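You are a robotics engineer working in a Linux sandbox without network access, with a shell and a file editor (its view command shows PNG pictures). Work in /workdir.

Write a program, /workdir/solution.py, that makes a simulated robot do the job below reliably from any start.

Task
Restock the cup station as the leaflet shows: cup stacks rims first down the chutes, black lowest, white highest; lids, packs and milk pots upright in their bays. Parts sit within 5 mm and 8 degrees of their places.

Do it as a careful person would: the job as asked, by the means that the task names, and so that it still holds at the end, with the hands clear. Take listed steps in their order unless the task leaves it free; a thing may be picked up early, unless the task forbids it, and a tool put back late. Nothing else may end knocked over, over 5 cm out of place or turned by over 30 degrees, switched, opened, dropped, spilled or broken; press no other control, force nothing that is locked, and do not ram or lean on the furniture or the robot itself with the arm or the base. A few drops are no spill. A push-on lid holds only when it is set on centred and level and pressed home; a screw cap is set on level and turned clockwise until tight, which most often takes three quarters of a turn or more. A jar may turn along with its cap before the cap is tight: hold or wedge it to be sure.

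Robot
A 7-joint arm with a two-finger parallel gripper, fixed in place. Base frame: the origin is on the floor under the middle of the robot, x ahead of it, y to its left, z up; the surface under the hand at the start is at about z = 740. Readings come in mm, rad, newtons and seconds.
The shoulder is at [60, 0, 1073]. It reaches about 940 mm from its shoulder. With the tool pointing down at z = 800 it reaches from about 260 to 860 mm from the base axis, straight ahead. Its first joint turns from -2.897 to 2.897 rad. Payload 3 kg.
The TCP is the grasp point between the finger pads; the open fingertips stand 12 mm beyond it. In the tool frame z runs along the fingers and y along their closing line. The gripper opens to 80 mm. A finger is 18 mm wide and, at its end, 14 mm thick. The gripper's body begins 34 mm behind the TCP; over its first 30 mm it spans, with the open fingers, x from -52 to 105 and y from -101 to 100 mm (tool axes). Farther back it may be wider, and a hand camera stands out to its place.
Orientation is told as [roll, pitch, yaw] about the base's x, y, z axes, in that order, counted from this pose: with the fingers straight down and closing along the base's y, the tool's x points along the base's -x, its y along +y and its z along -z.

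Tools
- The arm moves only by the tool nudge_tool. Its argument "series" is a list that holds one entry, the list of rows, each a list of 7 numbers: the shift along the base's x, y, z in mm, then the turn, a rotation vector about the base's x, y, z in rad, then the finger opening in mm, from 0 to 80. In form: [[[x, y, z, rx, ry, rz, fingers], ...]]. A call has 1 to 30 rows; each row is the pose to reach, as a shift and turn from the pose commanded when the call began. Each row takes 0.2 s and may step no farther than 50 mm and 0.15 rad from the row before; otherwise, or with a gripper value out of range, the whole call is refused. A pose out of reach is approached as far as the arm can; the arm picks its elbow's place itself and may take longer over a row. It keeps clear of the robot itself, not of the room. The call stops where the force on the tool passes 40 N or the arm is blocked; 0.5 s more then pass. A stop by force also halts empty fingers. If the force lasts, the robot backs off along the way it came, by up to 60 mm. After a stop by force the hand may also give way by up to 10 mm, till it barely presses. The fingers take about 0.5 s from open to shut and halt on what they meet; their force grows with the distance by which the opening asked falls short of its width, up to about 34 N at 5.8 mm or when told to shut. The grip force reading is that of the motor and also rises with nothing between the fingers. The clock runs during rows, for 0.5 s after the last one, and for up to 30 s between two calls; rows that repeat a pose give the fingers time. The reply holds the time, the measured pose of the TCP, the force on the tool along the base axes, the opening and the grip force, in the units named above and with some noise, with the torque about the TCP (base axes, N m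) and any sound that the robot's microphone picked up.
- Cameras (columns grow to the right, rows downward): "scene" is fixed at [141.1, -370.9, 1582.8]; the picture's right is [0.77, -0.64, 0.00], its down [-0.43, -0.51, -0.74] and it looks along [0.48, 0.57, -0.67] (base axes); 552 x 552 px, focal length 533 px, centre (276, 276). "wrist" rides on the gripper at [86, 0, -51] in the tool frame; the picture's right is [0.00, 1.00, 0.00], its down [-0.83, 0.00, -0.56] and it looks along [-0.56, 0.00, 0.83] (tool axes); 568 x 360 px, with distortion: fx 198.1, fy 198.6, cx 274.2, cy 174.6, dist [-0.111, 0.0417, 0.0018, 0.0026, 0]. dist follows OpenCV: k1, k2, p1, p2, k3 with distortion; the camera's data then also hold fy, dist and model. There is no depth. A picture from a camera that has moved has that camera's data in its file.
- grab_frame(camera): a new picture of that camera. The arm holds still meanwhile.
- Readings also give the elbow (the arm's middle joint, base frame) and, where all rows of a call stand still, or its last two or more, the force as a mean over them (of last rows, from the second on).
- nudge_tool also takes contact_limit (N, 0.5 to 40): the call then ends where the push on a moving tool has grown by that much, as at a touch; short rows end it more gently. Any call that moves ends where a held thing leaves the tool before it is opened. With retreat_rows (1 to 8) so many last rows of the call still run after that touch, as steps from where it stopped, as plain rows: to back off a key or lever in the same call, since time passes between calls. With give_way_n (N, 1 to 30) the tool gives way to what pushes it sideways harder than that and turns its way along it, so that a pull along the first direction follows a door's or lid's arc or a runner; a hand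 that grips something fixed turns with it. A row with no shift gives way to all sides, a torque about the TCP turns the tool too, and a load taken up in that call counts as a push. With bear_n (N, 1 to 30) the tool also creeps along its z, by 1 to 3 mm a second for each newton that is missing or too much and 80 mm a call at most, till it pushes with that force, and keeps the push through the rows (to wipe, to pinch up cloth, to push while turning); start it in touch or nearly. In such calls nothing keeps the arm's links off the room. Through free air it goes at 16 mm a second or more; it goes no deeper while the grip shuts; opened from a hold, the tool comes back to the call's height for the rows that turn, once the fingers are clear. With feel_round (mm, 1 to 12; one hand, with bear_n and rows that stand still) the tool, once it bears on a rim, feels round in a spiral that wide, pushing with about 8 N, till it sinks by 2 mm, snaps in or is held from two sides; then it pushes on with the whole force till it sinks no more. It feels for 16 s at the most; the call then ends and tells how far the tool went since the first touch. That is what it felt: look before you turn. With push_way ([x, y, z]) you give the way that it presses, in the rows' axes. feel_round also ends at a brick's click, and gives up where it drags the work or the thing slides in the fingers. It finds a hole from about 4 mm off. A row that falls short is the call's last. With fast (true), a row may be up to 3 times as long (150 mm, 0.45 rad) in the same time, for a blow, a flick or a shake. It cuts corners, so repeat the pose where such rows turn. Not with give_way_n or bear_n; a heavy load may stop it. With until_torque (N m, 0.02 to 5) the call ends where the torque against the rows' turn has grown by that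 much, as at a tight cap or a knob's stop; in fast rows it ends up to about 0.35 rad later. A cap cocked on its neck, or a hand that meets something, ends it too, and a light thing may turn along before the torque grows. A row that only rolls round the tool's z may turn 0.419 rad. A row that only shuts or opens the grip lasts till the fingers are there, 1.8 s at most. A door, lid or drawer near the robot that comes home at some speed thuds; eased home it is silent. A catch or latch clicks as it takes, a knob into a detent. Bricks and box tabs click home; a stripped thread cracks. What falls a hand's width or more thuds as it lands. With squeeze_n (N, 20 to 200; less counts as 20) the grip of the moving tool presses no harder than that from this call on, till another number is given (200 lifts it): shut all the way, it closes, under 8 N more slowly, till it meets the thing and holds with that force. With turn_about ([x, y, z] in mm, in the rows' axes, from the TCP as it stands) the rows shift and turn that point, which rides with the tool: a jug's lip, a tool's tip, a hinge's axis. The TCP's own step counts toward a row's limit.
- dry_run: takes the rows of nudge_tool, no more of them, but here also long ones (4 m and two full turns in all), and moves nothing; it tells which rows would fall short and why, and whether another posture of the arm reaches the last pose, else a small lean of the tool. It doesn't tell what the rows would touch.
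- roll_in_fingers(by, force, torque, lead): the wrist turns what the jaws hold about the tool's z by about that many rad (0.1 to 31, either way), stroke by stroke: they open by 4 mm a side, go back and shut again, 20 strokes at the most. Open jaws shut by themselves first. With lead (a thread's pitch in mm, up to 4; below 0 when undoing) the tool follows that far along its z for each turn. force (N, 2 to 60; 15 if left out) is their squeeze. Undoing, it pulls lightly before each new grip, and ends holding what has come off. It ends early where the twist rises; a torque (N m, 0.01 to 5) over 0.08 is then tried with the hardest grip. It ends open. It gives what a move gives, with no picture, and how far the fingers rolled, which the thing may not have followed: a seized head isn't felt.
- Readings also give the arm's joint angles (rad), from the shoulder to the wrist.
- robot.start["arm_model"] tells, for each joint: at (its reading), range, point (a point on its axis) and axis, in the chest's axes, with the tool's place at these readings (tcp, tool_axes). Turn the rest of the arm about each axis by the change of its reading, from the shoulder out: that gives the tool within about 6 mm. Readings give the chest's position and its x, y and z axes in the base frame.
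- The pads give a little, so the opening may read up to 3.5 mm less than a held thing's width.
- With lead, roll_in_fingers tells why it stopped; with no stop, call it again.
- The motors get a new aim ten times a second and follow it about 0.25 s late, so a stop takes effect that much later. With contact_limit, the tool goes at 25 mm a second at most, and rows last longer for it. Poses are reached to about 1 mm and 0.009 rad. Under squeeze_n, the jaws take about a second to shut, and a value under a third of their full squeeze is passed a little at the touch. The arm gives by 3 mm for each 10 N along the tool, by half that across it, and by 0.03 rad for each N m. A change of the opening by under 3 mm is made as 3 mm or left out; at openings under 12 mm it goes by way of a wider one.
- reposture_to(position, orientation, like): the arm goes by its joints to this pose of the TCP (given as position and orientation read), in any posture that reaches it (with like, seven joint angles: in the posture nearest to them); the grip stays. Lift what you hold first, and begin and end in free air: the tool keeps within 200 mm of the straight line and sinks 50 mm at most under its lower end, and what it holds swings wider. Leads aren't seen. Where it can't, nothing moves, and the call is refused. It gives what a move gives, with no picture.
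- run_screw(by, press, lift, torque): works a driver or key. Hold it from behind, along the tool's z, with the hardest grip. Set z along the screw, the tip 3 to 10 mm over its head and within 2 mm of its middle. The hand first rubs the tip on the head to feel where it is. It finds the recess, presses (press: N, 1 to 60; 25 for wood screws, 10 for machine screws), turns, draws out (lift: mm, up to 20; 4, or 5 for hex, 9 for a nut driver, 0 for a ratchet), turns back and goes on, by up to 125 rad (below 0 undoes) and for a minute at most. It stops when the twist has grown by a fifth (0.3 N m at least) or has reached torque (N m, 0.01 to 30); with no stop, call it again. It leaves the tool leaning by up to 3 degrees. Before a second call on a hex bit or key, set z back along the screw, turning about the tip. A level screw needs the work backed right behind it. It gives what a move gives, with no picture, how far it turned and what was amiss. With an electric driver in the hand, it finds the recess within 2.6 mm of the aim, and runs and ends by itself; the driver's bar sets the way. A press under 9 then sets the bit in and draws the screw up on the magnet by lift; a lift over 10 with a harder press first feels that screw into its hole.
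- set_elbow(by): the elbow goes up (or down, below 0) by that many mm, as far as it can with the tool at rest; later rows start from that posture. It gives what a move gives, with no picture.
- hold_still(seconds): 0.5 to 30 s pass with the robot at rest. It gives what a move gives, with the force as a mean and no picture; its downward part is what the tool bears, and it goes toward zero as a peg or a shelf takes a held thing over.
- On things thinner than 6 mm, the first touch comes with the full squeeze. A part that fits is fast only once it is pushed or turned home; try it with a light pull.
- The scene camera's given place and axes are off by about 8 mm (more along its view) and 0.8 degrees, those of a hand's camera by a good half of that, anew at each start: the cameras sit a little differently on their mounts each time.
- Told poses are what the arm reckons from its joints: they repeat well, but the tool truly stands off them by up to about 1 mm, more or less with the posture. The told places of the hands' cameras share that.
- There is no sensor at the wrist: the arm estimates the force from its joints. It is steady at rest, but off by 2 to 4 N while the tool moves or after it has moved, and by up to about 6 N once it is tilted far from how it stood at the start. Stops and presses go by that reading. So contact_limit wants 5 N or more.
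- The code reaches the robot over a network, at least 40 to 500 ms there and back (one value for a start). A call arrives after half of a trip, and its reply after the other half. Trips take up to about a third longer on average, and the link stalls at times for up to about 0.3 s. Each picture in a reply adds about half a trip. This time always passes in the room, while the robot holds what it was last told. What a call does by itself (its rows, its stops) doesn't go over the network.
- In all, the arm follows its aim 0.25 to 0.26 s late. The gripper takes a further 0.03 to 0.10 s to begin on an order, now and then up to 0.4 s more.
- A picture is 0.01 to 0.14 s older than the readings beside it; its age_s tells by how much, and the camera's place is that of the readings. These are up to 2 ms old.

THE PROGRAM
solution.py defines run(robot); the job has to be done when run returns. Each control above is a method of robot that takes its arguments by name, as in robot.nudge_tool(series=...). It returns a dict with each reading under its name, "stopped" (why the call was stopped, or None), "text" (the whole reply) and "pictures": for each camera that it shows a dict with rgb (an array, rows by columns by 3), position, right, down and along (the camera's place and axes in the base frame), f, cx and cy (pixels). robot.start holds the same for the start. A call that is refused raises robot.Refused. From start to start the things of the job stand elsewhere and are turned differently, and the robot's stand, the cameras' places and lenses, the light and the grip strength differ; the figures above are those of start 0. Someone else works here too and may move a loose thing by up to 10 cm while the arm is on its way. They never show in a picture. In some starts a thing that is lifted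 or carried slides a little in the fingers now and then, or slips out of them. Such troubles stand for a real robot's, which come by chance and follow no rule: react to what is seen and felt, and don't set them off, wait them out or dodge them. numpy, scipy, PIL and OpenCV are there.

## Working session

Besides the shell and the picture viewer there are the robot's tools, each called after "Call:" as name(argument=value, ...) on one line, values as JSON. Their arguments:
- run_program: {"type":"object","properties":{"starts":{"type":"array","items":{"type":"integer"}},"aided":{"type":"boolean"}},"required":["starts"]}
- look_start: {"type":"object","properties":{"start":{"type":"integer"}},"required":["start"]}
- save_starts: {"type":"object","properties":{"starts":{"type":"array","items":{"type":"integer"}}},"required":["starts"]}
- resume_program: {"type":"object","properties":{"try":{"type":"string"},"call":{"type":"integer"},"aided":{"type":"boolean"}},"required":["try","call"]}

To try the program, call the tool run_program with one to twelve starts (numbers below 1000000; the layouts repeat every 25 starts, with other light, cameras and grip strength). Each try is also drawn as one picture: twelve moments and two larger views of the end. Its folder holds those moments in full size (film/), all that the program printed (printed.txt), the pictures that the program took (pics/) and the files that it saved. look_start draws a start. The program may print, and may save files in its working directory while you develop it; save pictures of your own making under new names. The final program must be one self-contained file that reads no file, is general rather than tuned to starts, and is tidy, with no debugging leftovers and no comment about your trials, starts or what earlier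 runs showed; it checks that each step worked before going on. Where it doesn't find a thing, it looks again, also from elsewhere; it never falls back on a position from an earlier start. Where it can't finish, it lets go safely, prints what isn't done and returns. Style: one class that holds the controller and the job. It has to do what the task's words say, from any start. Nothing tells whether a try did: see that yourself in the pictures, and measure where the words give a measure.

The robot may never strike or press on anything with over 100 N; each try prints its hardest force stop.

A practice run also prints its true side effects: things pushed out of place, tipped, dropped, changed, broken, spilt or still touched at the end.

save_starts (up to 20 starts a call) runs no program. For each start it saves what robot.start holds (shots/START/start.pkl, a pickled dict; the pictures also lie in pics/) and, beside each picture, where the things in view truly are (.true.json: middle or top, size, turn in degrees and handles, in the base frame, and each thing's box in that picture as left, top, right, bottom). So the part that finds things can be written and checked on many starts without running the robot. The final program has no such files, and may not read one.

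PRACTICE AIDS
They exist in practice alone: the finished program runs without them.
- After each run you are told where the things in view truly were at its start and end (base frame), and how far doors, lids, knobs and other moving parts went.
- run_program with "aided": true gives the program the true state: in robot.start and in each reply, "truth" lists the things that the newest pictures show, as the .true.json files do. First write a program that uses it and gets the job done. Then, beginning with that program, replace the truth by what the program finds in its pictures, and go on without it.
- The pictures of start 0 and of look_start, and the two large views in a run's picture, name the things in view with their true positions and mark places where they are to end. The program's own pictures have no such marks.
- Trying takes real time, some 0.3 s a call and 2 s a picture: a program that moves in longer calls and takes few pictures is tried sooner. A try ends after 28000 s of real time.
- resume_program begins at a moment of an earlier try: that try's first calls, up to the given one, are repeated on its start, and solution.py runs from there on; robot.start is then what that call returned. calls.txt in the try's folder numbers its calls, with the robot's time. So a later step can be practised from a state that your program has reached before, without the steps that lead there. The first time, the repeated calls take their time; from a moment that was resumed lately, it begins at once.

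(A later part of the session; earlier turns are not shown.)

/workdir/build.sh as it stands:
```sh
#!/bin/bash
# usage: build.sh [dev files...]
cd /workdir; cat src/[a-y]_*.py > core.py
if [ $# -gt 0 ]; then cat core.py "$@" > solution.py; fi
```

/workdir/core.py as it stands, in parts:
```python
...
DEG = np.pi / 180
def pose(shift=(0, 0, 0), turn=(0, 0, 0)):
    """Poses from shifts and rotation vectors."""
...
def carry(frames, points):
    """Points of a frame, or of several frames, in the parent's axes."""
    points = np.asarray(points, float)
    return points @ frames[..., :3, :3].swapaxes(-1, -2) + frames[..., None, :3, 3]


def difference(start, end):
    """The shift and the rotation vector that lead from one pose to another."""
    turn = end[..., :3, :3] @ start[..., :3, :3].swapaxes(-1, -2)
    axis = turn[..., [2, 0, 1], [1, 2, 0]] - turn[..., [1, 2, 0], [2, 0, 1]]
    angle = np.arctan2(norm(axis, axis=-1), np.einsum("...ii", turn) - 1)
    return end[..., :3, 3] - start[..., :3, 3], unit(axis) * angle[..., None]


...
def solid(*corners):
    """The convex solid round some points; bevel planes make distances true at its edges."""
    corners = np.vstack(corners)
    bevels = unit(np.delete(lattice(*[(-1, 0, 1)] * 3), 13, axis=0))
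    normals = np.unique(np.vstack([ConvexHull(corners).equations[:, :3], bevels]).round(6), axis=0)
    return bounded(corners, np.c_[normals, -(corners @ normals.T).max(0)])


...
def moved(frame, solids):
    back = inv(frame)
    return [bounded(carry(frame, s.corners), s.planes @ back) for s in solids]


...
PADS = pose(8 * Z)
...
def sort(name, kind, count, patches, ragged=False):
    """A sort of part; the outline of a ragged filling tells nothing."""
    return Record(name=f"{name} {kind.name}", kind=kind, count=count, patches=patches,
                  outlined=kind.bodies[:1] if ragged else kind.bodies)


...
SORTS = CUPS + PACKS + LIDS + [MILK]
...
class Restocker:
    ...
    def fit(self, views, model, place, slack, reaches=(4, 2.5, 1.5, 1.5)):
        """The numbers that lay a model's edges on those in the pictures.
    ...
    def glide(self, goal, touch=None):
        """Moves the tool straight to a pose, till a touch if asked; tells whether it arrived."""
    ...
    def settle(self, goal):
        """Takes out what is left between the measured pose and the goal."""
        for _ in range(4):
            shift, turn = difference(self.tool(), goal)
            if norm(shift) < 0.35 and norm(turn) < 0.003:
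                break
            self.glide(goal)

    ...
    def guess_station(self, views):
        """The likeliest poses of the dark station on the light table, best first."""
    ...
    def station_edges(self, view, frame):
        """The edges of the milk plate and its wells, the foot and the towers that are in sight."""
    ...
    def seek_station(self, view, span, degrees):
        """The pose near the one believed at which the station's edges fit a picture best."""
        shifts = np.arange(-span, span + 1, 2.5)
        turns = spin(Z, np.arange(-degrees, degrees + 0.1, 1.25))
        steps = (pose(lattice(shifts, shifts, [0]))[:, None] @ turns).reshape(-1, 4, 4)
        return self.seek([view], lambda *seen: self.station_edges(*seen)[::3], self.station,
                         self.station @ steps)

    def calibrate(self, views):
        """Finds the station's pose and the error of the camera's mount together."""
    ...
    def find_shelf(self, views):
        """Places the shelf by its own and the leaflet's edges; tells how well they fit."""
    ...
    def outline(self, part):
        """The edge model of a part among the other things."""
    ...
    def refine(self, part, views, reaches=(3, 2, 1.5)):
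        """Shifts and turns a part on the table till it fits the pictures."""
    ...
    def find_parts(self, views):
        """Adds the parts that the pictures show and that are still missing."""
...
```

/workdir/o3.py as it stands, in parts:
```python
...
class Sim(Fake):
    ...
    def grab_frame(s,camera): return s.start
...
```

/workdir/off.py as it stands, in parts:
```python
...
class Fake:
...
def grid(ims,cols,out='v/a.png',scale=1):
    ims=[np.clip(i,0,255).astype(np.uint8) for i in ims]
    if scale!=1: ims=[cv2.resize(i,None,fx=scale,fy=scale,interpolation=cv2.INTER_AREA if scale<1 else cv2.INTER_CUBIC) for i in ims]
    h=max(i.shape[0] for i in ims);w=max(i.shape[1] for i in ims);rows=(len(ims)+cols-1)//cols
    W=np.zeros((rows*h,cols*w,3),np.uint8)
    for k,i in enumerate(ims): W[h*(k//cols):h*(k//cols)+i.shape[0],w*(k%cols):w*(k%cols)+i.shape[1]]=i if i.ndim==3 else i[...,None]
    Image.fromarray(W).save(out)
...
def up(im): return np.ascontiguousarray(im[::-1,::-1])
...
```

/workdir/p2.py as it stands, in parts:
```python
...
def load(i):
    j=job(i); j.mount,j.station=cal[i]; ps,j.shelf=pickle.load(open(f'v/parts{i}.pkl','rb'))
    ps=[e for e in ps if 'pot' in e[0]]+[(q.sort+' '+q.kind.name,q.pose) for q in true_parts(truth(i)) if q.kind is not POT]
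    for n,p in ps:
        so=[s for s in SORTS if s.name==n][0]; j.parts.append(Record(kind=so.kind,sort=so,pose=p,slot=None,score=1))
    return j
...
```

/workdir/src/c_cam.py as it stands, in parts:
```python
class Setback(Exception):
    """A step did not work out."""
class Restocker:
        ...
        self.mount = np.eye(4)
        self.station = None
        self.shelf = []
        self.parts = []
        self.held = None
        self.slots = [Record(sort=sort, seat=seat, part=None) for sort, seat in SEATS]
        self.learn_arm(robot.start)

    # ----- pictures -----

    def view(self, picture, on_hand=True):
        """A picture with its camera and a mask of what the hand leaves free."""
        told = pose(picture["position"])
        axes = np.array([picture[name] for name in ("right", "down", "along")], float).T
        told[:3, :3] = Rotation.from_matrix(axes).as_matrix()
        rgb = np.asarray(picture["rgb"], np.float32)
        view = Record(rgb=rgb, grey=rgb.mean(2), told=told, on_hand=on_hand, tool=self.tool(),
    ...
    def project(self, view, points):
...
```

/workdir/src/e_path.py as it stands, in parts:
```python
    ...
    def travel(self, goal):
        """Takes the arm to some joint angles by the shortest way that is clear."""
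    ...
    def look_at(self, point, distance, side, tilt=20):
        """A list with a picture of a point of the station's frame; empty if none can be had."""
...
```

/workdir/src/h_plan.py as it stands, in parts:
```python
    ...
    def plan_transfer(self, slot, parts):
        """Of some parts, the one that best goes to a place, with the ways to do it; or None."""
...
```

```bash
cd /workdir; cat > src/i_hand.py <<'E'

    # ----- handling the parts -----

    def shift_station(self, frame):
        self.station = frame
        for slot in self.slots:
            if slot.part:
                slot.part.pose = frame @ slot.seat

    def sight_station(self, view):
        """The station's pose as one picture shows it, and how well it fits."""
        def place(numbers):
            return self.station @ pose(numbers[:3], Z * numbers[3])

        numbers, quality = self.fit([view], self.station_edges, place, (2, 2, 1, 0.01))
        return place(numbers), quality

    def sight_load(self, view):
        """Measures how the part lies in the fingers; tells how well that fits the picture."""
        part = self.held
        start = inv(PADS) @ part.hold

        def place(numbers):
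            return view.tool @ PADS @ pose(numbers[:3], numbers[3:]) @ start

        numbers, quality = self.fit([view], self.outline(part), place, (2, 1, 1, 0.015, 0.04, 0.03))
        part.pose = place(numbers)
        part.hold = inv(view.tool) @ part.pose
        return quality

    def take(self, part, plan):
        """Picks a part off the table."""
        self.grip(plan.opening)
        self.travel(plan.joints)
        grasp = inv(part.pose) @ plan.frame @ inv(plan.hold)
        views = [self.look()]
        self.refine(part, views)
        self.glide(pose(plan.back) @ part.pose @ grasp)
        views.append(self.look())
        self.refine(part, views)
        self.settle(pose(plan.back) @ part.pose @ grasp)
        if not self.glide(part.pose @ grasp, touch=7):
            raise Setback(f"the fingers met something on the way to the {part.sort.name}")
        self.look()
        width = self.grip(0)
        if abs(width - part.kind.width) > 6:
            raise Setback(f"the {part.sort.name} is not in the fingers")
        part.hold, self.held = plan.hold, part
        self.glide(pose(plan.back) @ self.tool())
        self.sight_load(self.look())
        self.glide(plan.high)
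        self.look()

    def put(self, slot, plan):
        """Brings the held part to its place and lets go."""
        part = self.held
        goal = inv(self.station) @ plan.frame
        self.travel(plan.joints)
        view = self.look()
        self.sight_load(view)
        station = self.sight_station(view)[0]
        self.glide(pose(plan.back) @ station @ goal @ inv(part.hold))
        view = self.look()
        self.sight_load(view)
        station = self.sight_station(view)[0]
        tool = station @ goal @ inv(part.hold)
        self.settle(pose(plan.back) @ tool)
        arrived = self.glide(tool, touch=7)
        self.look()
        if not arrived:
            self.note("short", difference(self.tool(), tool)[0], self.reading["stopped"])
        self.grip(plan.opening)
        self.held, part.slot, slot.part = None, slot, part
        self.shift_station(self.station)
        self.glide(pose(plan.back) @ tool)
        self.look()
        self.glide(plan.high)
        self.look()
E
cat > devbase.py <<'E'

import pickle, time, sys, traceback
np.set_printoptions(precision=1,suppress=True,linewidth=200)
def err(A,B):
    D=inv(A)@B; return np.r_[D[:3,3],Rotation.from_matrix(D[:3,:3]).as_rotvec()/DEG]
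class Logged(Restocker):
    def __init__(s,robot):
        s.log=[]; s.notes=[]; s.t0=time.time(); s.tag=''; super().__init__(robot)
    def note(s,*a):
        s.notes.append(f'[{len(s.log)}] '+' '.join(str(round(float(x),2) if isinstance(x,(float,np.floating)) else x) for x in a))
    def state(s):
        return dict(mount=s.mount,station=s.station,shelf=s.shelf,parts=[(p.sort.name,p.pose,[k for k,q in enumerate(s.slots) if q is p.slot],p.hold if p is s.held else None) for p in s.parts])
    def look(s):
        if s.held: s.held.pose=s.tool()@s.held.hold
        r=s.robot.grab_frame(camera="wrist"); p=r['pictures']['wrist']; v=s.view(p); v.truth=r.get('truth'); v.n=len(s.log)
        f=sys._getframe(1)
        s.log.append(dict(tag=f'{s.tag} {f.f_code.co_name}',picture={k:x for k,x in p.items() if k!='rgb'},reading={k:x for k,x in s.reading.items() if k not in('pictures','truth')},truth=r.get('truth'),state=s.state()))
        return v
    def sight_load(s,view,*a):
        q=super().sight_load(view,*a); p=s.held
        s.note('  load',q,err(PADS,p.hold@inv(p.nominal)@PADS) if hasattr(p,'nominal') else ''); return q
    def sight_station(s,view,*a):
        f,q=super().sight_station(view,*a); s.note('  stat',q,err(s.station,f)[[0,1,2,5]]); return f,q
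    def send(s,rows,**o):
        super().send(rows,**o)
        if s.reading['stopped']: s.note('  STOP',s.reading['stopped'][:70],s.reading['wrist_force'])
    def grip(s,o):
        w=super().grip(o)
        if o==0: s.note('  width',w)
        return w
    def take(s,part,plan,*a):
        part.nominal=plan.hold; p0=part.pose; s.note('TAKE',part.sort.name,carry(inv(s.station),[p0[:3,3]])[0],'room',plan.room,'q',plan.joints)
        return super().take(part,plan,*a)
    def save(s):
        pickle.dump(dict(start={k:x for k,x in s.robot.start.items() if k!='pictures'},log=s.log,end=s.state()),open('log.pkl','wb'))
        open('notes.txt','w').write('\n'.join(s.notes)+'\n')
E
cat > dev2.py <<'E'
def run(robot):
    j=Logged(robot); p=robot.start['pictures']
    try:
        j.station=j.guess_station([j.view(p['wrist']),j.view(p['scene'],False)])[0][1]
        j.shelf=moved(j.station,[solid([(x,y,z) for x in(-330,330) for y,z in((120,0),(120,130),(300,390),(500,390),(500,0))])])
        vs=[]
        for d,side,tilt in ((310,0,0),(330,0,-20),(290,-70,20),(340,-125,5),(230,0,20),(290,70,20),(340,125,5)):
            vs+=j.look_at((0,-86,20),d,side,tilt)
        for x,y in ((-400,150),(-400,-60),(-300,-230),(0,-230),(0,100),(300,-230),(400,-60),(400,150)):
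            pt=carry(j.station,[(x,y,50)])[0]; b=(pt-j.shoulder)@j.station[:3,:3]
            vs+=j.look_at((x,y,50),350,np.degrees(np.arctan2(b[1],b[0]))-90,10)
        j.station=j.seek_station(vs[0],40,7.5)[1]
        j.note('cal',j.calibrate(vs[:7]+vs[9:13]),j.find_shelf([vs[k] for k in (1,7,11,13,14)]))
        j.find_parts(vs); j.note('parts',len(j.parts))
        for n,slot in enumerate(j.slots):
            j.tag=str(n)
            t=j.plan_transfer(slot,[p for p in j.parts if p.sort is slot.sort and not p.slot])
            if not t: j.note('NO PLAN',n); continue
            j.take(t.part,t.pick)
            j.note('PUT',n,'room',t.release.room,'q',t.release.joints)
            j.put(slot,t.release)
    except Exception as e: j.note('ERR',traceback.format_exc()); print('ERR',repr(e))
    j.save(); print(round(time.time()-j.t0),j.reading['clock'])
E
./build.sh devbase.py dev2.py; python3 -c "import solution"
```

```text
(no output)
```

Call:
run_program(starts=[1,2], aided=true)

```text
start 1: the program ran to its end; ended at 648 s after 378 calls; force stops 1, the hardest at 42 N; side effects: none; picture: runs/011_start1/film.png
truly, at the start (base frame, mm): cup station middle [531.0, 269.0, 837.0], turned -91.0 degrees; black espresso cup stack middle [521.0, 533.0, 808.0], turned -104.0 degrees; brown espresso cup stack middle [647.0, 612.0, 808.0], turned 133.0 degrees; white espresso cup stack middle [331.0, 647.0, 808.0], turned -102.0 degrees; black espresso cup stack middle [494.0, 707.0, 808.0], turned 44.0 degrees; brown espresso cup stack middle [396.0, 543.0, 808.0], turned -105.0 degrees; white espresso cup stack middle [541.0, 618.0, 808.0], turned -88.0 degrees; black espresso lid stack middle [363.0, -140.0, 763.0], turned -98.0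 degrees; white espresso lid stack middle [380.0, -22.0, 763.0], turned -91.0 degrees; black espresso lid stack middle [299.0, -53.0, 763.0], turned -94.0 degrees; stirrer pack middle [540.0, -25.0, 789.0], turned -104.0 degrees; stirrer pack middle [558.0, -110.0, 789.0], turned 20.0 degrees; sugar pack middle [458.0, -81.0, 789.0], turned 55.0 degrees; sugar pack middle [456.0, -7.0, 789.0], turned -18.0 degrees; coffee pack middle [411.0, -248.0, 789.0], turned -51.0 degrees; coffee pack middle [531.0, -219.0, 789.0], turned -55.0 degrees
truly, at the end (base frame, mm): cup station middle [531.0, 268.0, 837.0], turned -91.0 degrees; black espresso cup stack middle [470.0, 95.0, 821.0], turned -157.0 degrees; brown espresso cup stack middle [518.0, 94.0, 868.0], turned -136.0 degrees; white espresso cup stack middle [571.0, 442.0, 915.0], turned -96.0 degrees; black espresso cup stack middle [476.0, 443.0, 820.0], turned -116.0 degrees; brown espresso cup stack middle [524.0, 444.0, 868.0], turned -99.0 degrees; white espresso cup stack middle [565.0, 96.0, 915.0], turned 136.0 degrees; black espresso lid stack middle [363.0, -140.0, 763.0], turned -98.0 degrees; white espresso lid stack middle [380.0, -22.0, 763.0], turned -91.0 degrees; black espresso lid stack middle [299.0, -53.0, 763.0], turned -94.0 degrees; stirrer pack middle [570.0, 358.0, 843.0], turned -91.0 degrees; stirrer pack middle [570.0, 330.0, 861.0], turned 89.0 degrees; sugar pack middle [569.0, 285.0, 841.0], turned 90.0 degrees; sugar pack middle [456.0, -7.0, 789.0], turned -18.0 degrees; coffee pack middle [568.0, 217.0, 841.0], turned -91.0 degrees; coffee pack middle [569.0, -276.0, 754.0], turned 125.0 degrees
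ERR Setback('no free way for the arm')
376 647.1

start 2: the program ran to its end; ended at 198 s after 113 calls; force stops 0; side effects: rs cups a2 is still touched; picture: runs/011_start2/film.png
truly, at the start (base frame, mm): cup station middle [507.0, -186.0, 837.0], turned -136.0 degrees; black espresso cup stack middle [726.0, 42.0, 808.0], turned -138.0 degrees; brown espresso cup stack middle [851.0, 53.0, 808.0], turned 21.0 degrees; white espresso cup stack middle [680.0, 189.0, 808.0], turned 122.0 degrees; black espresso cup stack middle [768.0, -77.0, 808.0], turned 135.0 degrees; brown espresso cup stack middle [540.0, 113.0, 808.0], turned -71.0 degrees; white espresso cup stack middle [759.0, 117.0, 808.0], turned -137.0 degrees; black espresso lid stack middle [119.0, -427.0, 763.0], turned 20.0 degrees; white espresso lid stack middle [136.0, -297.0, 763.0], turned -34.0 degrees; black espresso lid stack middle [245.0, -189.0, 763.0], turned 12.0 degrees; stirrer pack middle [399.0, -51.0, 789.0], turned -140.0 degrees; stirrer pack middle [166.0, -564.0, 789.0], turned -173.0 degrees; sugar pack middle [351.0, -491.0, 789.0], turned 126.0 degrees; sugar pack middle [191.0, -363.0, 789.0], turned -111.0 degrees; coffee pack middle [468.0, -514.0, 789.0], turned -120.0 degrees; coffee pack middle [439.0, -591.0, 789.0], turned 78.0 degrees
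truly, at the end (base frame, mm): cup station middle [507.0, -186.0, 837.0], turned -136.0 degrees; black espresso cup stack middle [726.0, 42.0, 808.0], turned -138.0 degrees; brown espresso cup stack middle [851.0, 53.0, 808.0], turned 21.0 degrees; white espresso cup stack middle [681.0, 189.0, 1023.0], turned 122.0 degrees; black espresso cup stack middle [592.0, -24.0, 821.0], turned 41.0 degrees; brown espresso cup stack middle [624.0, -59.0, 868.0], turned -118.0 degrees; white espresso cup stack middle [759.0, 117.0, 808.0], turned -137.0 degrees; black espresso lid stack middle [119.0, -427.0, 763.0], turned 20.0 degrees; white espresso lid stack middle [136.0, -297.0, 763.0], turned -34.0 degrees; black espresso lid stack middle [245.0, -189.0, 763.0], turned 12.0 degrees; stirrer pack middle [399.0, -51.0, 789.0], turned -140.0 degrees; stirrer pack middle [166.0, -564.0, 789.0], turned -173.0 degrees; sugar pack middle [351.0, -491.0, 789.0], turned 126.0 degrees; sugar pack middle [191.0, -363.0, 789.0], turned -111.0 degrees; coffee pack middle [468.0, -514.0, 789.0], turned -120.0 degrees; coffee pack middle [439.0, -591.0, 789.0], turned 78.0 degrees
ERR Setback('no free way for the arm')
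116 196.9
```

```bash
cd /workdir; cut -c1-150 runs/011_start1/notes.txt; cut -c1-150 runs/011_start2/notes.txt | tail -22
```

```text
[15] cal 0.84 0.76
[15] parts 19
[15] TAKE black cup stack [-436.8  -44.9    0. ] room 12.0 q [ 1.1  0.7 -0.   1.1 -0.5  1.3 -1.6]
[18]   width 42.6
[19]   load 0.79 [-0.   1.1  0.7  0.  -0.9  0.9]
[20] PUT 0 room 12.0 q [ 1.  -0.1  0.   2.2 -0.3  0.9  1.2]
[21]   load 0.89 [-2.2  0.4  1.   0.   0.2  1.1]
[21]   stat 0.87 [-0.2 -0.   0.2  0.1]
[22]   load 0.92 [-2.3  0.7  0.4 -0.1  0.2  1.1]
[22]   stat 0.94 [-0.4 -0.   0.3 -0.1]
[25] TAKE brown cup stack [-271.8 -140.8    0. ] room 12.0 q [0.9 0.4 0.  1.5 0.2 1.4 0.9]
[28]   width 42.6
[29]   load 0.81 [-0.3  0.6  0.7  0.2 -1.3 -0. ]
[30] PUT 1 room 12.0 q [ 1.  -0.   0.   2.2 -0.7  0.8  1.4]
[31]   load 0.83 [-0.   0.7  1.2 -0.  -1.1  0.3]
[31]   stat 0.83 [-0.4  0.  -0.2  0. ]
[32]   load 0.81 [ 0.3  1.1  1.   0.  -0.8  0.7]
[32]   stat 0.9 [-0.3 -0.   0.4 -0. ]
[35] TAKE white cup stack [-374.1 -206.6    0. ] room 12.0 q [ 1.2  0.5 -0.   1.4 -0.   1.3  1.2]
[38]   width 42.2
[39]   load 0.72 [-2.2  0.6  0.5  0.1  0.3  0.1]
[40] PUT 2 room 11.58 q [ 1.   0.  -0.   2.2 -1.1  0.7  1.6]
[41]   load 0.66 [-1.1  0.6  0.3  0.2 -0.3  0. ]
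[41]   stat 0.69 [-1.  -0.   0.  -0.2]
[42]   load 0.63 [-1.3  0.5  0.6  0.3 -0.3  0.1]
[42]   stat 0.79 [-0.7 -0.2  0.   0. ]
[45] TAKE black cup stack [-264.5  -15.7    0. ] room 8.5 q [ 1.1  0.8 -0.   1.  -0.6  1.9 -0.9]
[48]   width 40.7
[49]   load 0.9 [-0.3  0.2  0.2 -0.  -2.   0.8]
[50] PUT 3 room 12.0 q [ 0.6 -0.7  0.   2.7 -0.5  1.3  0.2]
[51]   load 0.84 [-0.8  0.3 -0.5  0.4 -2.7  1.9]
[51]   stat 0.9 [ 0.2 -0.2  0.8  0. ]
[52]   load 0.89 [-0.7  1.3 -0.   0.5 -3.1  2.3]
[52]   stat 0.55 [-0.2 -0.2  0.5  0. ]
[55] TAKE brown cup stack [-344.7  109.     0. ] room 12.0 q [ 0.7  0.7 -0.   1.1  0.5  1.2  1.8]
[58]   width 42.9
[59]   load 0.78 [ 0.3  1.  -0.1  0.1 -0.5  0.3]
[60] PUT 4 room 12.0 q [ 0.3 -0.7  0.   2.8 -0.2  0.8  0.3]
[61]   load 0.86 [-0.2  0.6  0.8  0.2 -0.1  0.2]
[61]   stat 0.86 [-0.1 -0.1  0.2 -0. ]
[62]   load 0.9 [-0.2  0.5  1.4  0.2  0.6 -0. ]
[62]   stat 0.9 [ 0.2 -0.4  0.3  0. ]
[65] TAKE white cup stack [-349.3    3.2    0. ] room 12.0 q [ 1.1  0.7 -0.   1.1 -0.5  1.5 -1.3]
[68]   width 43.3
[69]   load 0.82 [-0.1  0.7 -0.7  0.1 -0.1 -0.2]
[70] PUT 5 room 12.0 q [ 0.3 -0.5  0.   2.7 -0.3  0.8  0.3]
[71]   load 0.7 [ 0.3  0.4 -0.7 -0.2  0.  -0.8]
[71]   stat 0.87 [0.1 0.2 0.3 0. ]
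[72]   load 0.77 [ 0.7  0.1  0.  -0.1 -0.  -0.9]
[72]   stat 0.87 [ 0.  -0.1  0.1 -0. ]
[75] TAKE stirrer pack [293.3  13.2   0. ] room 12.0 q [-0.1 -0.2 -0.   2.4  0.2  0.9 -1.5]
[78]   width 35.0
[79]   load 0.63 [-0.3  0.1  1.3  0.3 -1.4  0.4]
[80] PUT 6 room 12.0 q [ 0.6  0.2 -0.   1.9  0.2  0.9 -1.1]
[81]   load 0.87 [-1.6  0.6  2.6  0.5  0.5  0.5]
[81]   stat 0.75 [0.3 0.6 0.2 0.1]
[82]   load 0.79 [-1.7  0.3  2.6  0.5  0.3  0.6]
[82]   stat 0.67 [-0.1  0.1  0.4  0. ]
[82]   STOP stopped in row 10: the force on the tool changed by as much as was ask [-1.1, 1.1, 2.1]
[83] short [ 0.2 -0.  -2.5] stopped in row 10: the force on the tool changed by as much as was asked; the commanded pose now lies on the row's line, a
[85] TAKE stirrer pack [377.9  32.4   0. ] room 12.0 q [-0.2 -0.1  0.   2.2 -0.   1.  -0.6]
[88]   width 35.0
[89]   load 0.23 [-0.2  0.   0.5 -0.4 -1.5 -0. ]
[90] PUT 7 room 12.0 q [ 0.6 -0.1  0.   2.2 -0.   1.  -1. ]
[91]   load 0.29 [ 0.7  0.1  1.3 -0.2 -1.4  0.3]
[91]   stat 0.7 [ 0.1  0.2  0.4 -0.1]
[92]   load 0.19 [ 0.6 -0.1  1.4 -0.9 -4.   0.1]
[92]   stat 0.64 [ 0.1  0.2  0.1 -0. ]
[92]   STOP stopped in row 2: the force on the tool passed its limit at 42 N (the  [0.2, 0.9, 2.7]
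[92]   STOP stopped in row 3: the force on the tool changed by as much as was aske [-0.3, 0.9, 3.1]
[93] short [ -0.4  -2.1 -47.3] stopped in row 3: the force on the tool changed by as much as was asked; the commanded pose now lies on the row's line,
[95] TAKE sugar pack [350.6 -67.2   0. ] room 12.0 q [-0.2 -0.4  0.   2.6  0.   1.  -1.2]
[98]   width 35.3
[99]   load 0.98 [-2.4  0.2  1.   0.5  0.5  0.1]
[100] PUT 8 room 12.0 q [ 0.5 -0.1  0.   2.3 -0.   1.  -1. ]
[101]   load 0.95 [-1.2 -0.1  1.6  0.6  0.7  0.2]
[101]   stat 0.65 [-0.2  0.3  0.1 -0.1]
[102]   load 0.79 [-1.5  0.   2.2  0.3  0.7  0.2]
[102]   stat 0.66 [ 0.2  0.   0.5 -0. ]
[102]   STOP stopped in row 10: the force on the tool changed by as much as was ask [0.1, 1.1, 2.1]
[103] short [ 0.3 -0.3 -1.3] stopped in row 10: the force on the tool changed by as much as was asked; the commanded pose now lies on the row's line, 
[105] NO PLAN 9
[105] TAKE coffee pack [ 519.3 -111.6    0. ] room 12.0 q [-0.6 -0.2 -0.   2.4  0.   1.2  0.2]
[108]   width 35.3
[109]   load 1.0 [-2.3  0.3  2.2  0.1  0.3  0.1]
[110] PUT 10 room 12.0 q [ 0.4  0.  -0.   2.2  0.2  0.9  1.8]
[111]   load 0.75 [-1.3  0.9  1.5 -0.1  0.4  0.1]
[111]   stat 0.89 [ 0.3  0.5  0.8 -0.1]
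[112]   load 0.64 [-1.7  0.9  2.   0.2  0.6  0.1]
[112]   stat 0.66 [ 0.4  0.7  0.2 -0.1]
[112]   STOP stopped in row 10: the force on the tool changed by as much as was ask [-0.7, 0.1, 3.2]
[113] short [ 0.  -0.2 -1.8] stopped in row 10: the force on the tool changed by as much as was asked; the commanded pose now lies on the row's line, 
[115] TAKE coffee pack [487.9   8.    0. ] room 12.0 q [-0.5  0.  -0.   2.1  0.1  1.2 -2.7]
[118]   width 35.3
[119]   load 1.0 [-0.7  0.4  1.6  0.1  0.4  1. ]
[119]   STOP stopped in row 8: the held thing left the tool; the commanded pose is  [-0.2, 1.2, 0.9]
[120] PUT 11 room 11.06 q [ 2.1  0.8 -1.9  2.3  0.6  1.2  1.5]
[120] ERR Traceback (most recent call last):
  File "solution.py", line 1219, in run
    j.put(slot,t.release)
    ~~~~~^^^^^^^^^^^^^^^^
  File "solution.py", line 1142, in put
    self.travel(plan.joints)
    ~~~~~~~~~~~^^^^^^^^^^^^^
  File "solution.py", line 665, in travel
    raise Setback("no free way for the arm")
<run_path>.Setback: no free way for the arm

[28]   width 42.9
[29]   load 0.69 [-1.1 -0.1  1.5 -0.3 -0.8 -0.6]
[30] PUT 1 room 12.0 q [ 0.1 -0.3  0.   2.5 -0.7  0.7  1.3]
[31]   load 0.8 [-0.5  1.   1.6  0.3 -1.  -0.3]
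[31]   stat 0.77 [ 0.2  0.4 -0.  -0. ]
[32]   load 0.82 [-0.6  0.8  1.5  0.  -1.  -0.8]
[32]   stat 0.9 [-0.1 -0.   0.2 -0. ]
[35] TAKE white cup stack [-384.8 -149.7    0. ] room 12.0 q [ 0.3  0.3  0.   1.7 -0.   1.2  0.3]
[38]   width 42.6
[39]   load 0.67 [-1.6  0.2  1.2  0.1 -0.9  0.3]
[40] PUT 2 room 9.22 q [ 1.9  0.7 -1.9  2.6  0.   0.3  1.3]
[40] ERR Traceback (most recent call last):
  File "solution.py", line 1219, in run
    j.put(slot,t.release)
    ~~~~~^^^^^^^^^^^^^^^^
  File "solution.py", line 1142, in put
    self.travel(plan.joints)
    ~~~~~~~~~~~^^^^^^^^^^^^^
  File "solution.py", line 665, in travel
    raise Setback("no free way for the arm")
<run_path>.Setback: no free way for the arm
```

View /workdir/runs/011_start1/film.png

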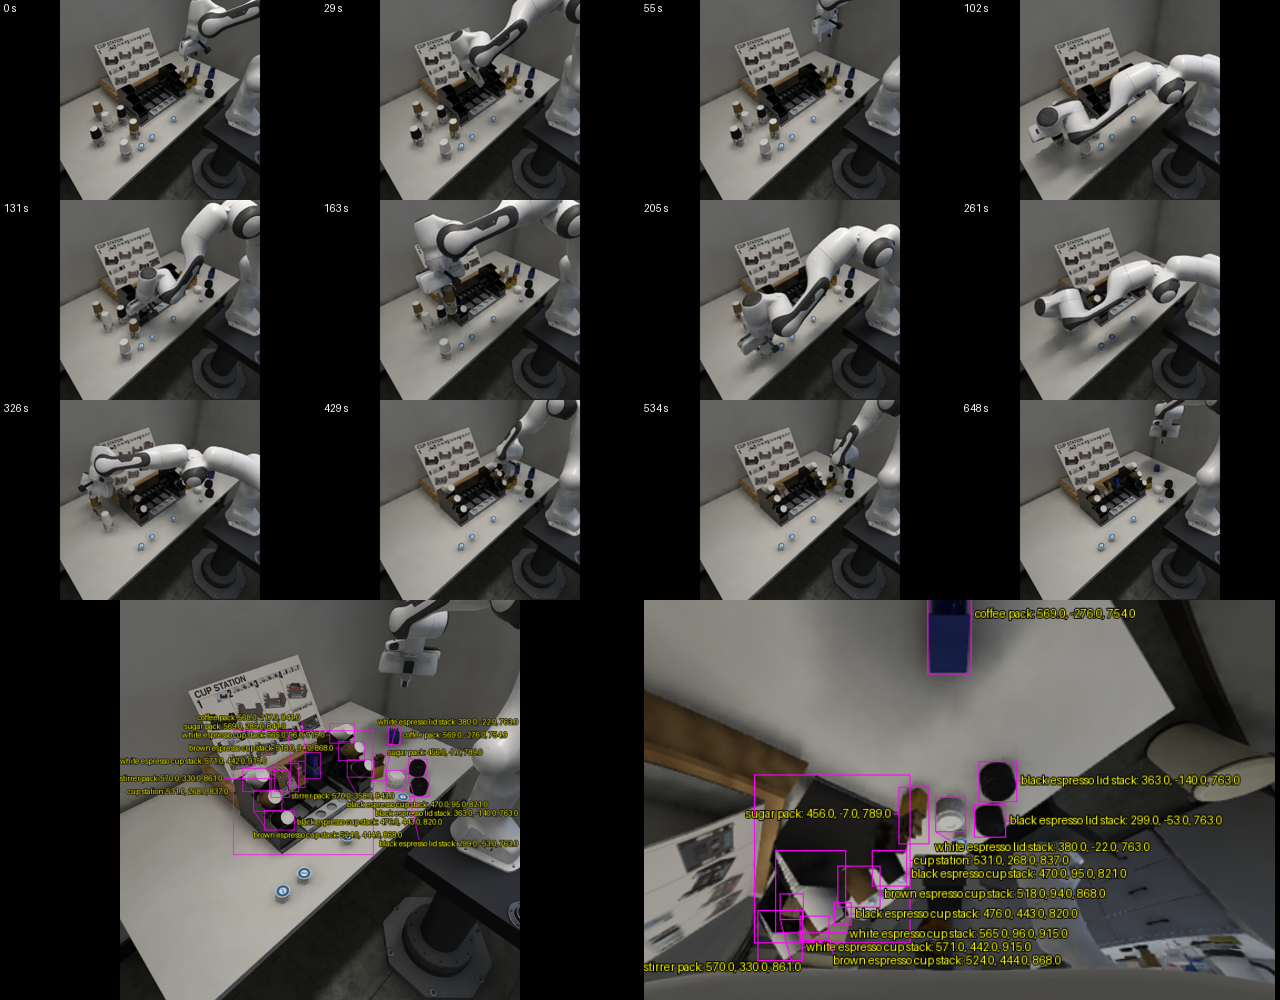

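```bash
cd /workdir; cat >> off.py <<'E'
class Run:
    """a logged run: Run(path).at(k) -> (job in the state of picture k, view)"""
    def __init__(s,path,cls=Restocker):
        s.path='runs/'+path; s.d=pickle.load(open(s.path+'/log.pkl','rb')); s.log=s.d['log']; s.cls=cls
        s.files=sorted(glob.glob(s.path+'/pics/*_wrist.png'),key=lambda f:int(f.split('/')[-1].split('_')[0]))[-len(s.log):]
    def rgb(s,k): return np.array(Image.open(s.files[k]).convert('RGB'))
    def job(s,k):
        j=s.cls(Fake(s.d['start'])); e=s.log[k]; st=e['state']; j.reading=e['reading']; j.mount,j.station,j.shelf=st['mount'],st['station'],st['shelf']
        for n,p,sl,h in st['parts']:
            so=[x for x in SORTS if x.name==n][0]; q=Record(kind=so.kind,sort=so,pose=p,slot=j.slots[sl[0]] if sl else None,score=1,hold=h); j.parts.append(q)
            if sl: j.slots[sl[0]].part=q
            if h is not None: j.held=q
        return j
    def view(s,j,k):
        r=j.reading; j.reading=s.log[k]['reading']; v=j.view(dict(s.log[k]['picture'],rgb=s.rgb(k))); j.reading=r; v.truth=s.log[k]['truth']; v.n=k; return v
    def at(s,k):
        j=s.job(k); return j,s.view(j,k)
def draw(j,v,parts=(),station=False,scale=2):
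    im=cv2.resize(np.clip(v.rgb,0,255).astype(np.uint8),None,fx=scale,fy=scale,interpolation=cv2.INTER_CUBIC)
    sets=[(carry(p.pose,j.outline(p)(v,p.pose)[:,:3]),(255,0,0)) for p in parts]
    if station: sets.append((carry(j.station,j.station_edges(v,j.station)[:,:3]),(0,255,0)))
    for pts,c in sets:
        for x,y in ((j.project(v,pts)+.5)*scale-.5).round().astype(int):
            if 0<=x<im.shape[1] and 0<=y<im.shape[0]: im[y,x]=c
    return im
E
cat > q1.py <<'E'
from off import *
R=Run('011_start1'); print(len(R.files),len(R.log))
for k in list(range(83,95))+[104,114,117,118,119]:
    j=R.job(k); print(k,R.log[k]['tag'],carry(inv(j.station),[j.tool()[:3,3]])[0],j.reading['grip_width'],[(t['name'][:4],carry(inv(j.station),[t['centre']])[0].round(),t['yaw'],t['tilt']) for t in R.log[k]['truth'] if ('stirrer' if k<100 else 'coffee') in t['name']])
grid([up(R.rgb(k)) for k in (87,88,89,91,92,94,117,118,119)],3,scale=0.75)
E
python3 q1.py
```

```text
120 120
83 6 put [-83.31  36.86 174.8 ] 44.1 [('stir', array([-85.,  36., 101.]), -90.0, 0), ('stir', array([378.,  32.,  49.]), 20.0, 0)]
84 6 put [-84.71  36.73 296.8 ] 44.1 [('stir', array([-85.,  36., 101.]), -90.0, 0), ('stir', array([378.,  32.,  49.]), 20.0, 0)]
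85 7 take [378.04  32.76 297.3 ] 53.2 [('stir', array([-85.,  36., 101.]), -90.0, 0), ('stir', array([378.,  32.,  49.]), 20.0, 0)]
86 7 take [376.94  32.74 131.4 ] 53.2 [('stir', array([-85.,  36., 101.]), -90.0, 0), ('stir', array([378.,  32.,  49.]), 20.0, 0)]
87 7 take [376.94  32.64  81.5 ] 53.2 [('stir', array([-85.,  36., 101.]), -90.0, 0), ('stir', array([378.,  32.,  49.]), 20.0, 0)]
88 7 take [377.06  31.34 131.5 ] 34.6 [('stir', array([-85.,  36., 101.]), -90.0, 0), ('stir', array([377.,  30.,  76.]), 20.0, 1)]
89 7 take [378.44  32.56 297.7 ] 34.6 [('stir', array([-85.,  36., 101.]), -90.0, 0), ('stir', array([379.,  31., 242.]), 21.0, 1)]
90 7 put [ -4.11 -36.06 297.4 ] 34.6 [('stir', array([-85.,  36., 101.]), -90.0, 0), ('stir', array([ -3., -36., 240.]), 89.0, 1)]
91 7 put [-55.21  37.55 183.1 ] 35.0 [('stir', array([-85.,  36., 101.]), -90.0, 0), ('stir', array([-50.,  36., 127.]), 89.0, 5)]
92 7 put [-55.31  37.05 178.8 ] 35.0 [('stir', array([-85.,  36., 101.]), -90.0, 0), ('stir', array([-50.,  37., 126.]), 89.0, 5)]
93 7 put [-53.2   36.99 173.8 ] 43.7 [('stir', array([-90.,  36., 103.]), -91.0, 6), ('stir', array([-62.,  37., 121.]), 89.0, 19)]
94 7 put [ -4.71 -36.07 297.1 ] 43.7 [('stir', array([-90.,  36., 103.]), -91.0, 6), ('stir', array([-62.,  37., 121.]), 89.0, 19)]
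104 8 put [ 25.73 -38.44 295.9 ] 44.5 [('coff', array([ 518., -112.,   49.]), -51.0, 0), ('coff', array([487.,   7.,  49.]), -55.0, 0)]
114 10 put [ 54.02  36.77 297.  ] 44.5 [('coff', array([ 51.,  37., 101.]), -91.0, 0), ('coff', array([487.,   7.,  49.]), -55.0, 0)]
117 11 take [488.39   8.09  81.7 ] 53.2 [('coff', array([ 51.,  37., 101.]), -91.0, 0), ('coff', array([487.,   7.,  49.]), -55.0, 0)]
118 11 take [487.69   7.88 132.  ] 35.3 [('coff', array([ 51.,  37., 101.]), -91.0, 0), ('coff', array([487.,   7., 100.]), -55.0, 0)]
119 11 take [488.97   9.2  274.3 ] 15.6 [('coff', array([ 51.,  37., 101.]), -91.0, 0), ('coff', array([544.,  46.,  14.]), 125.0, 90)]
```

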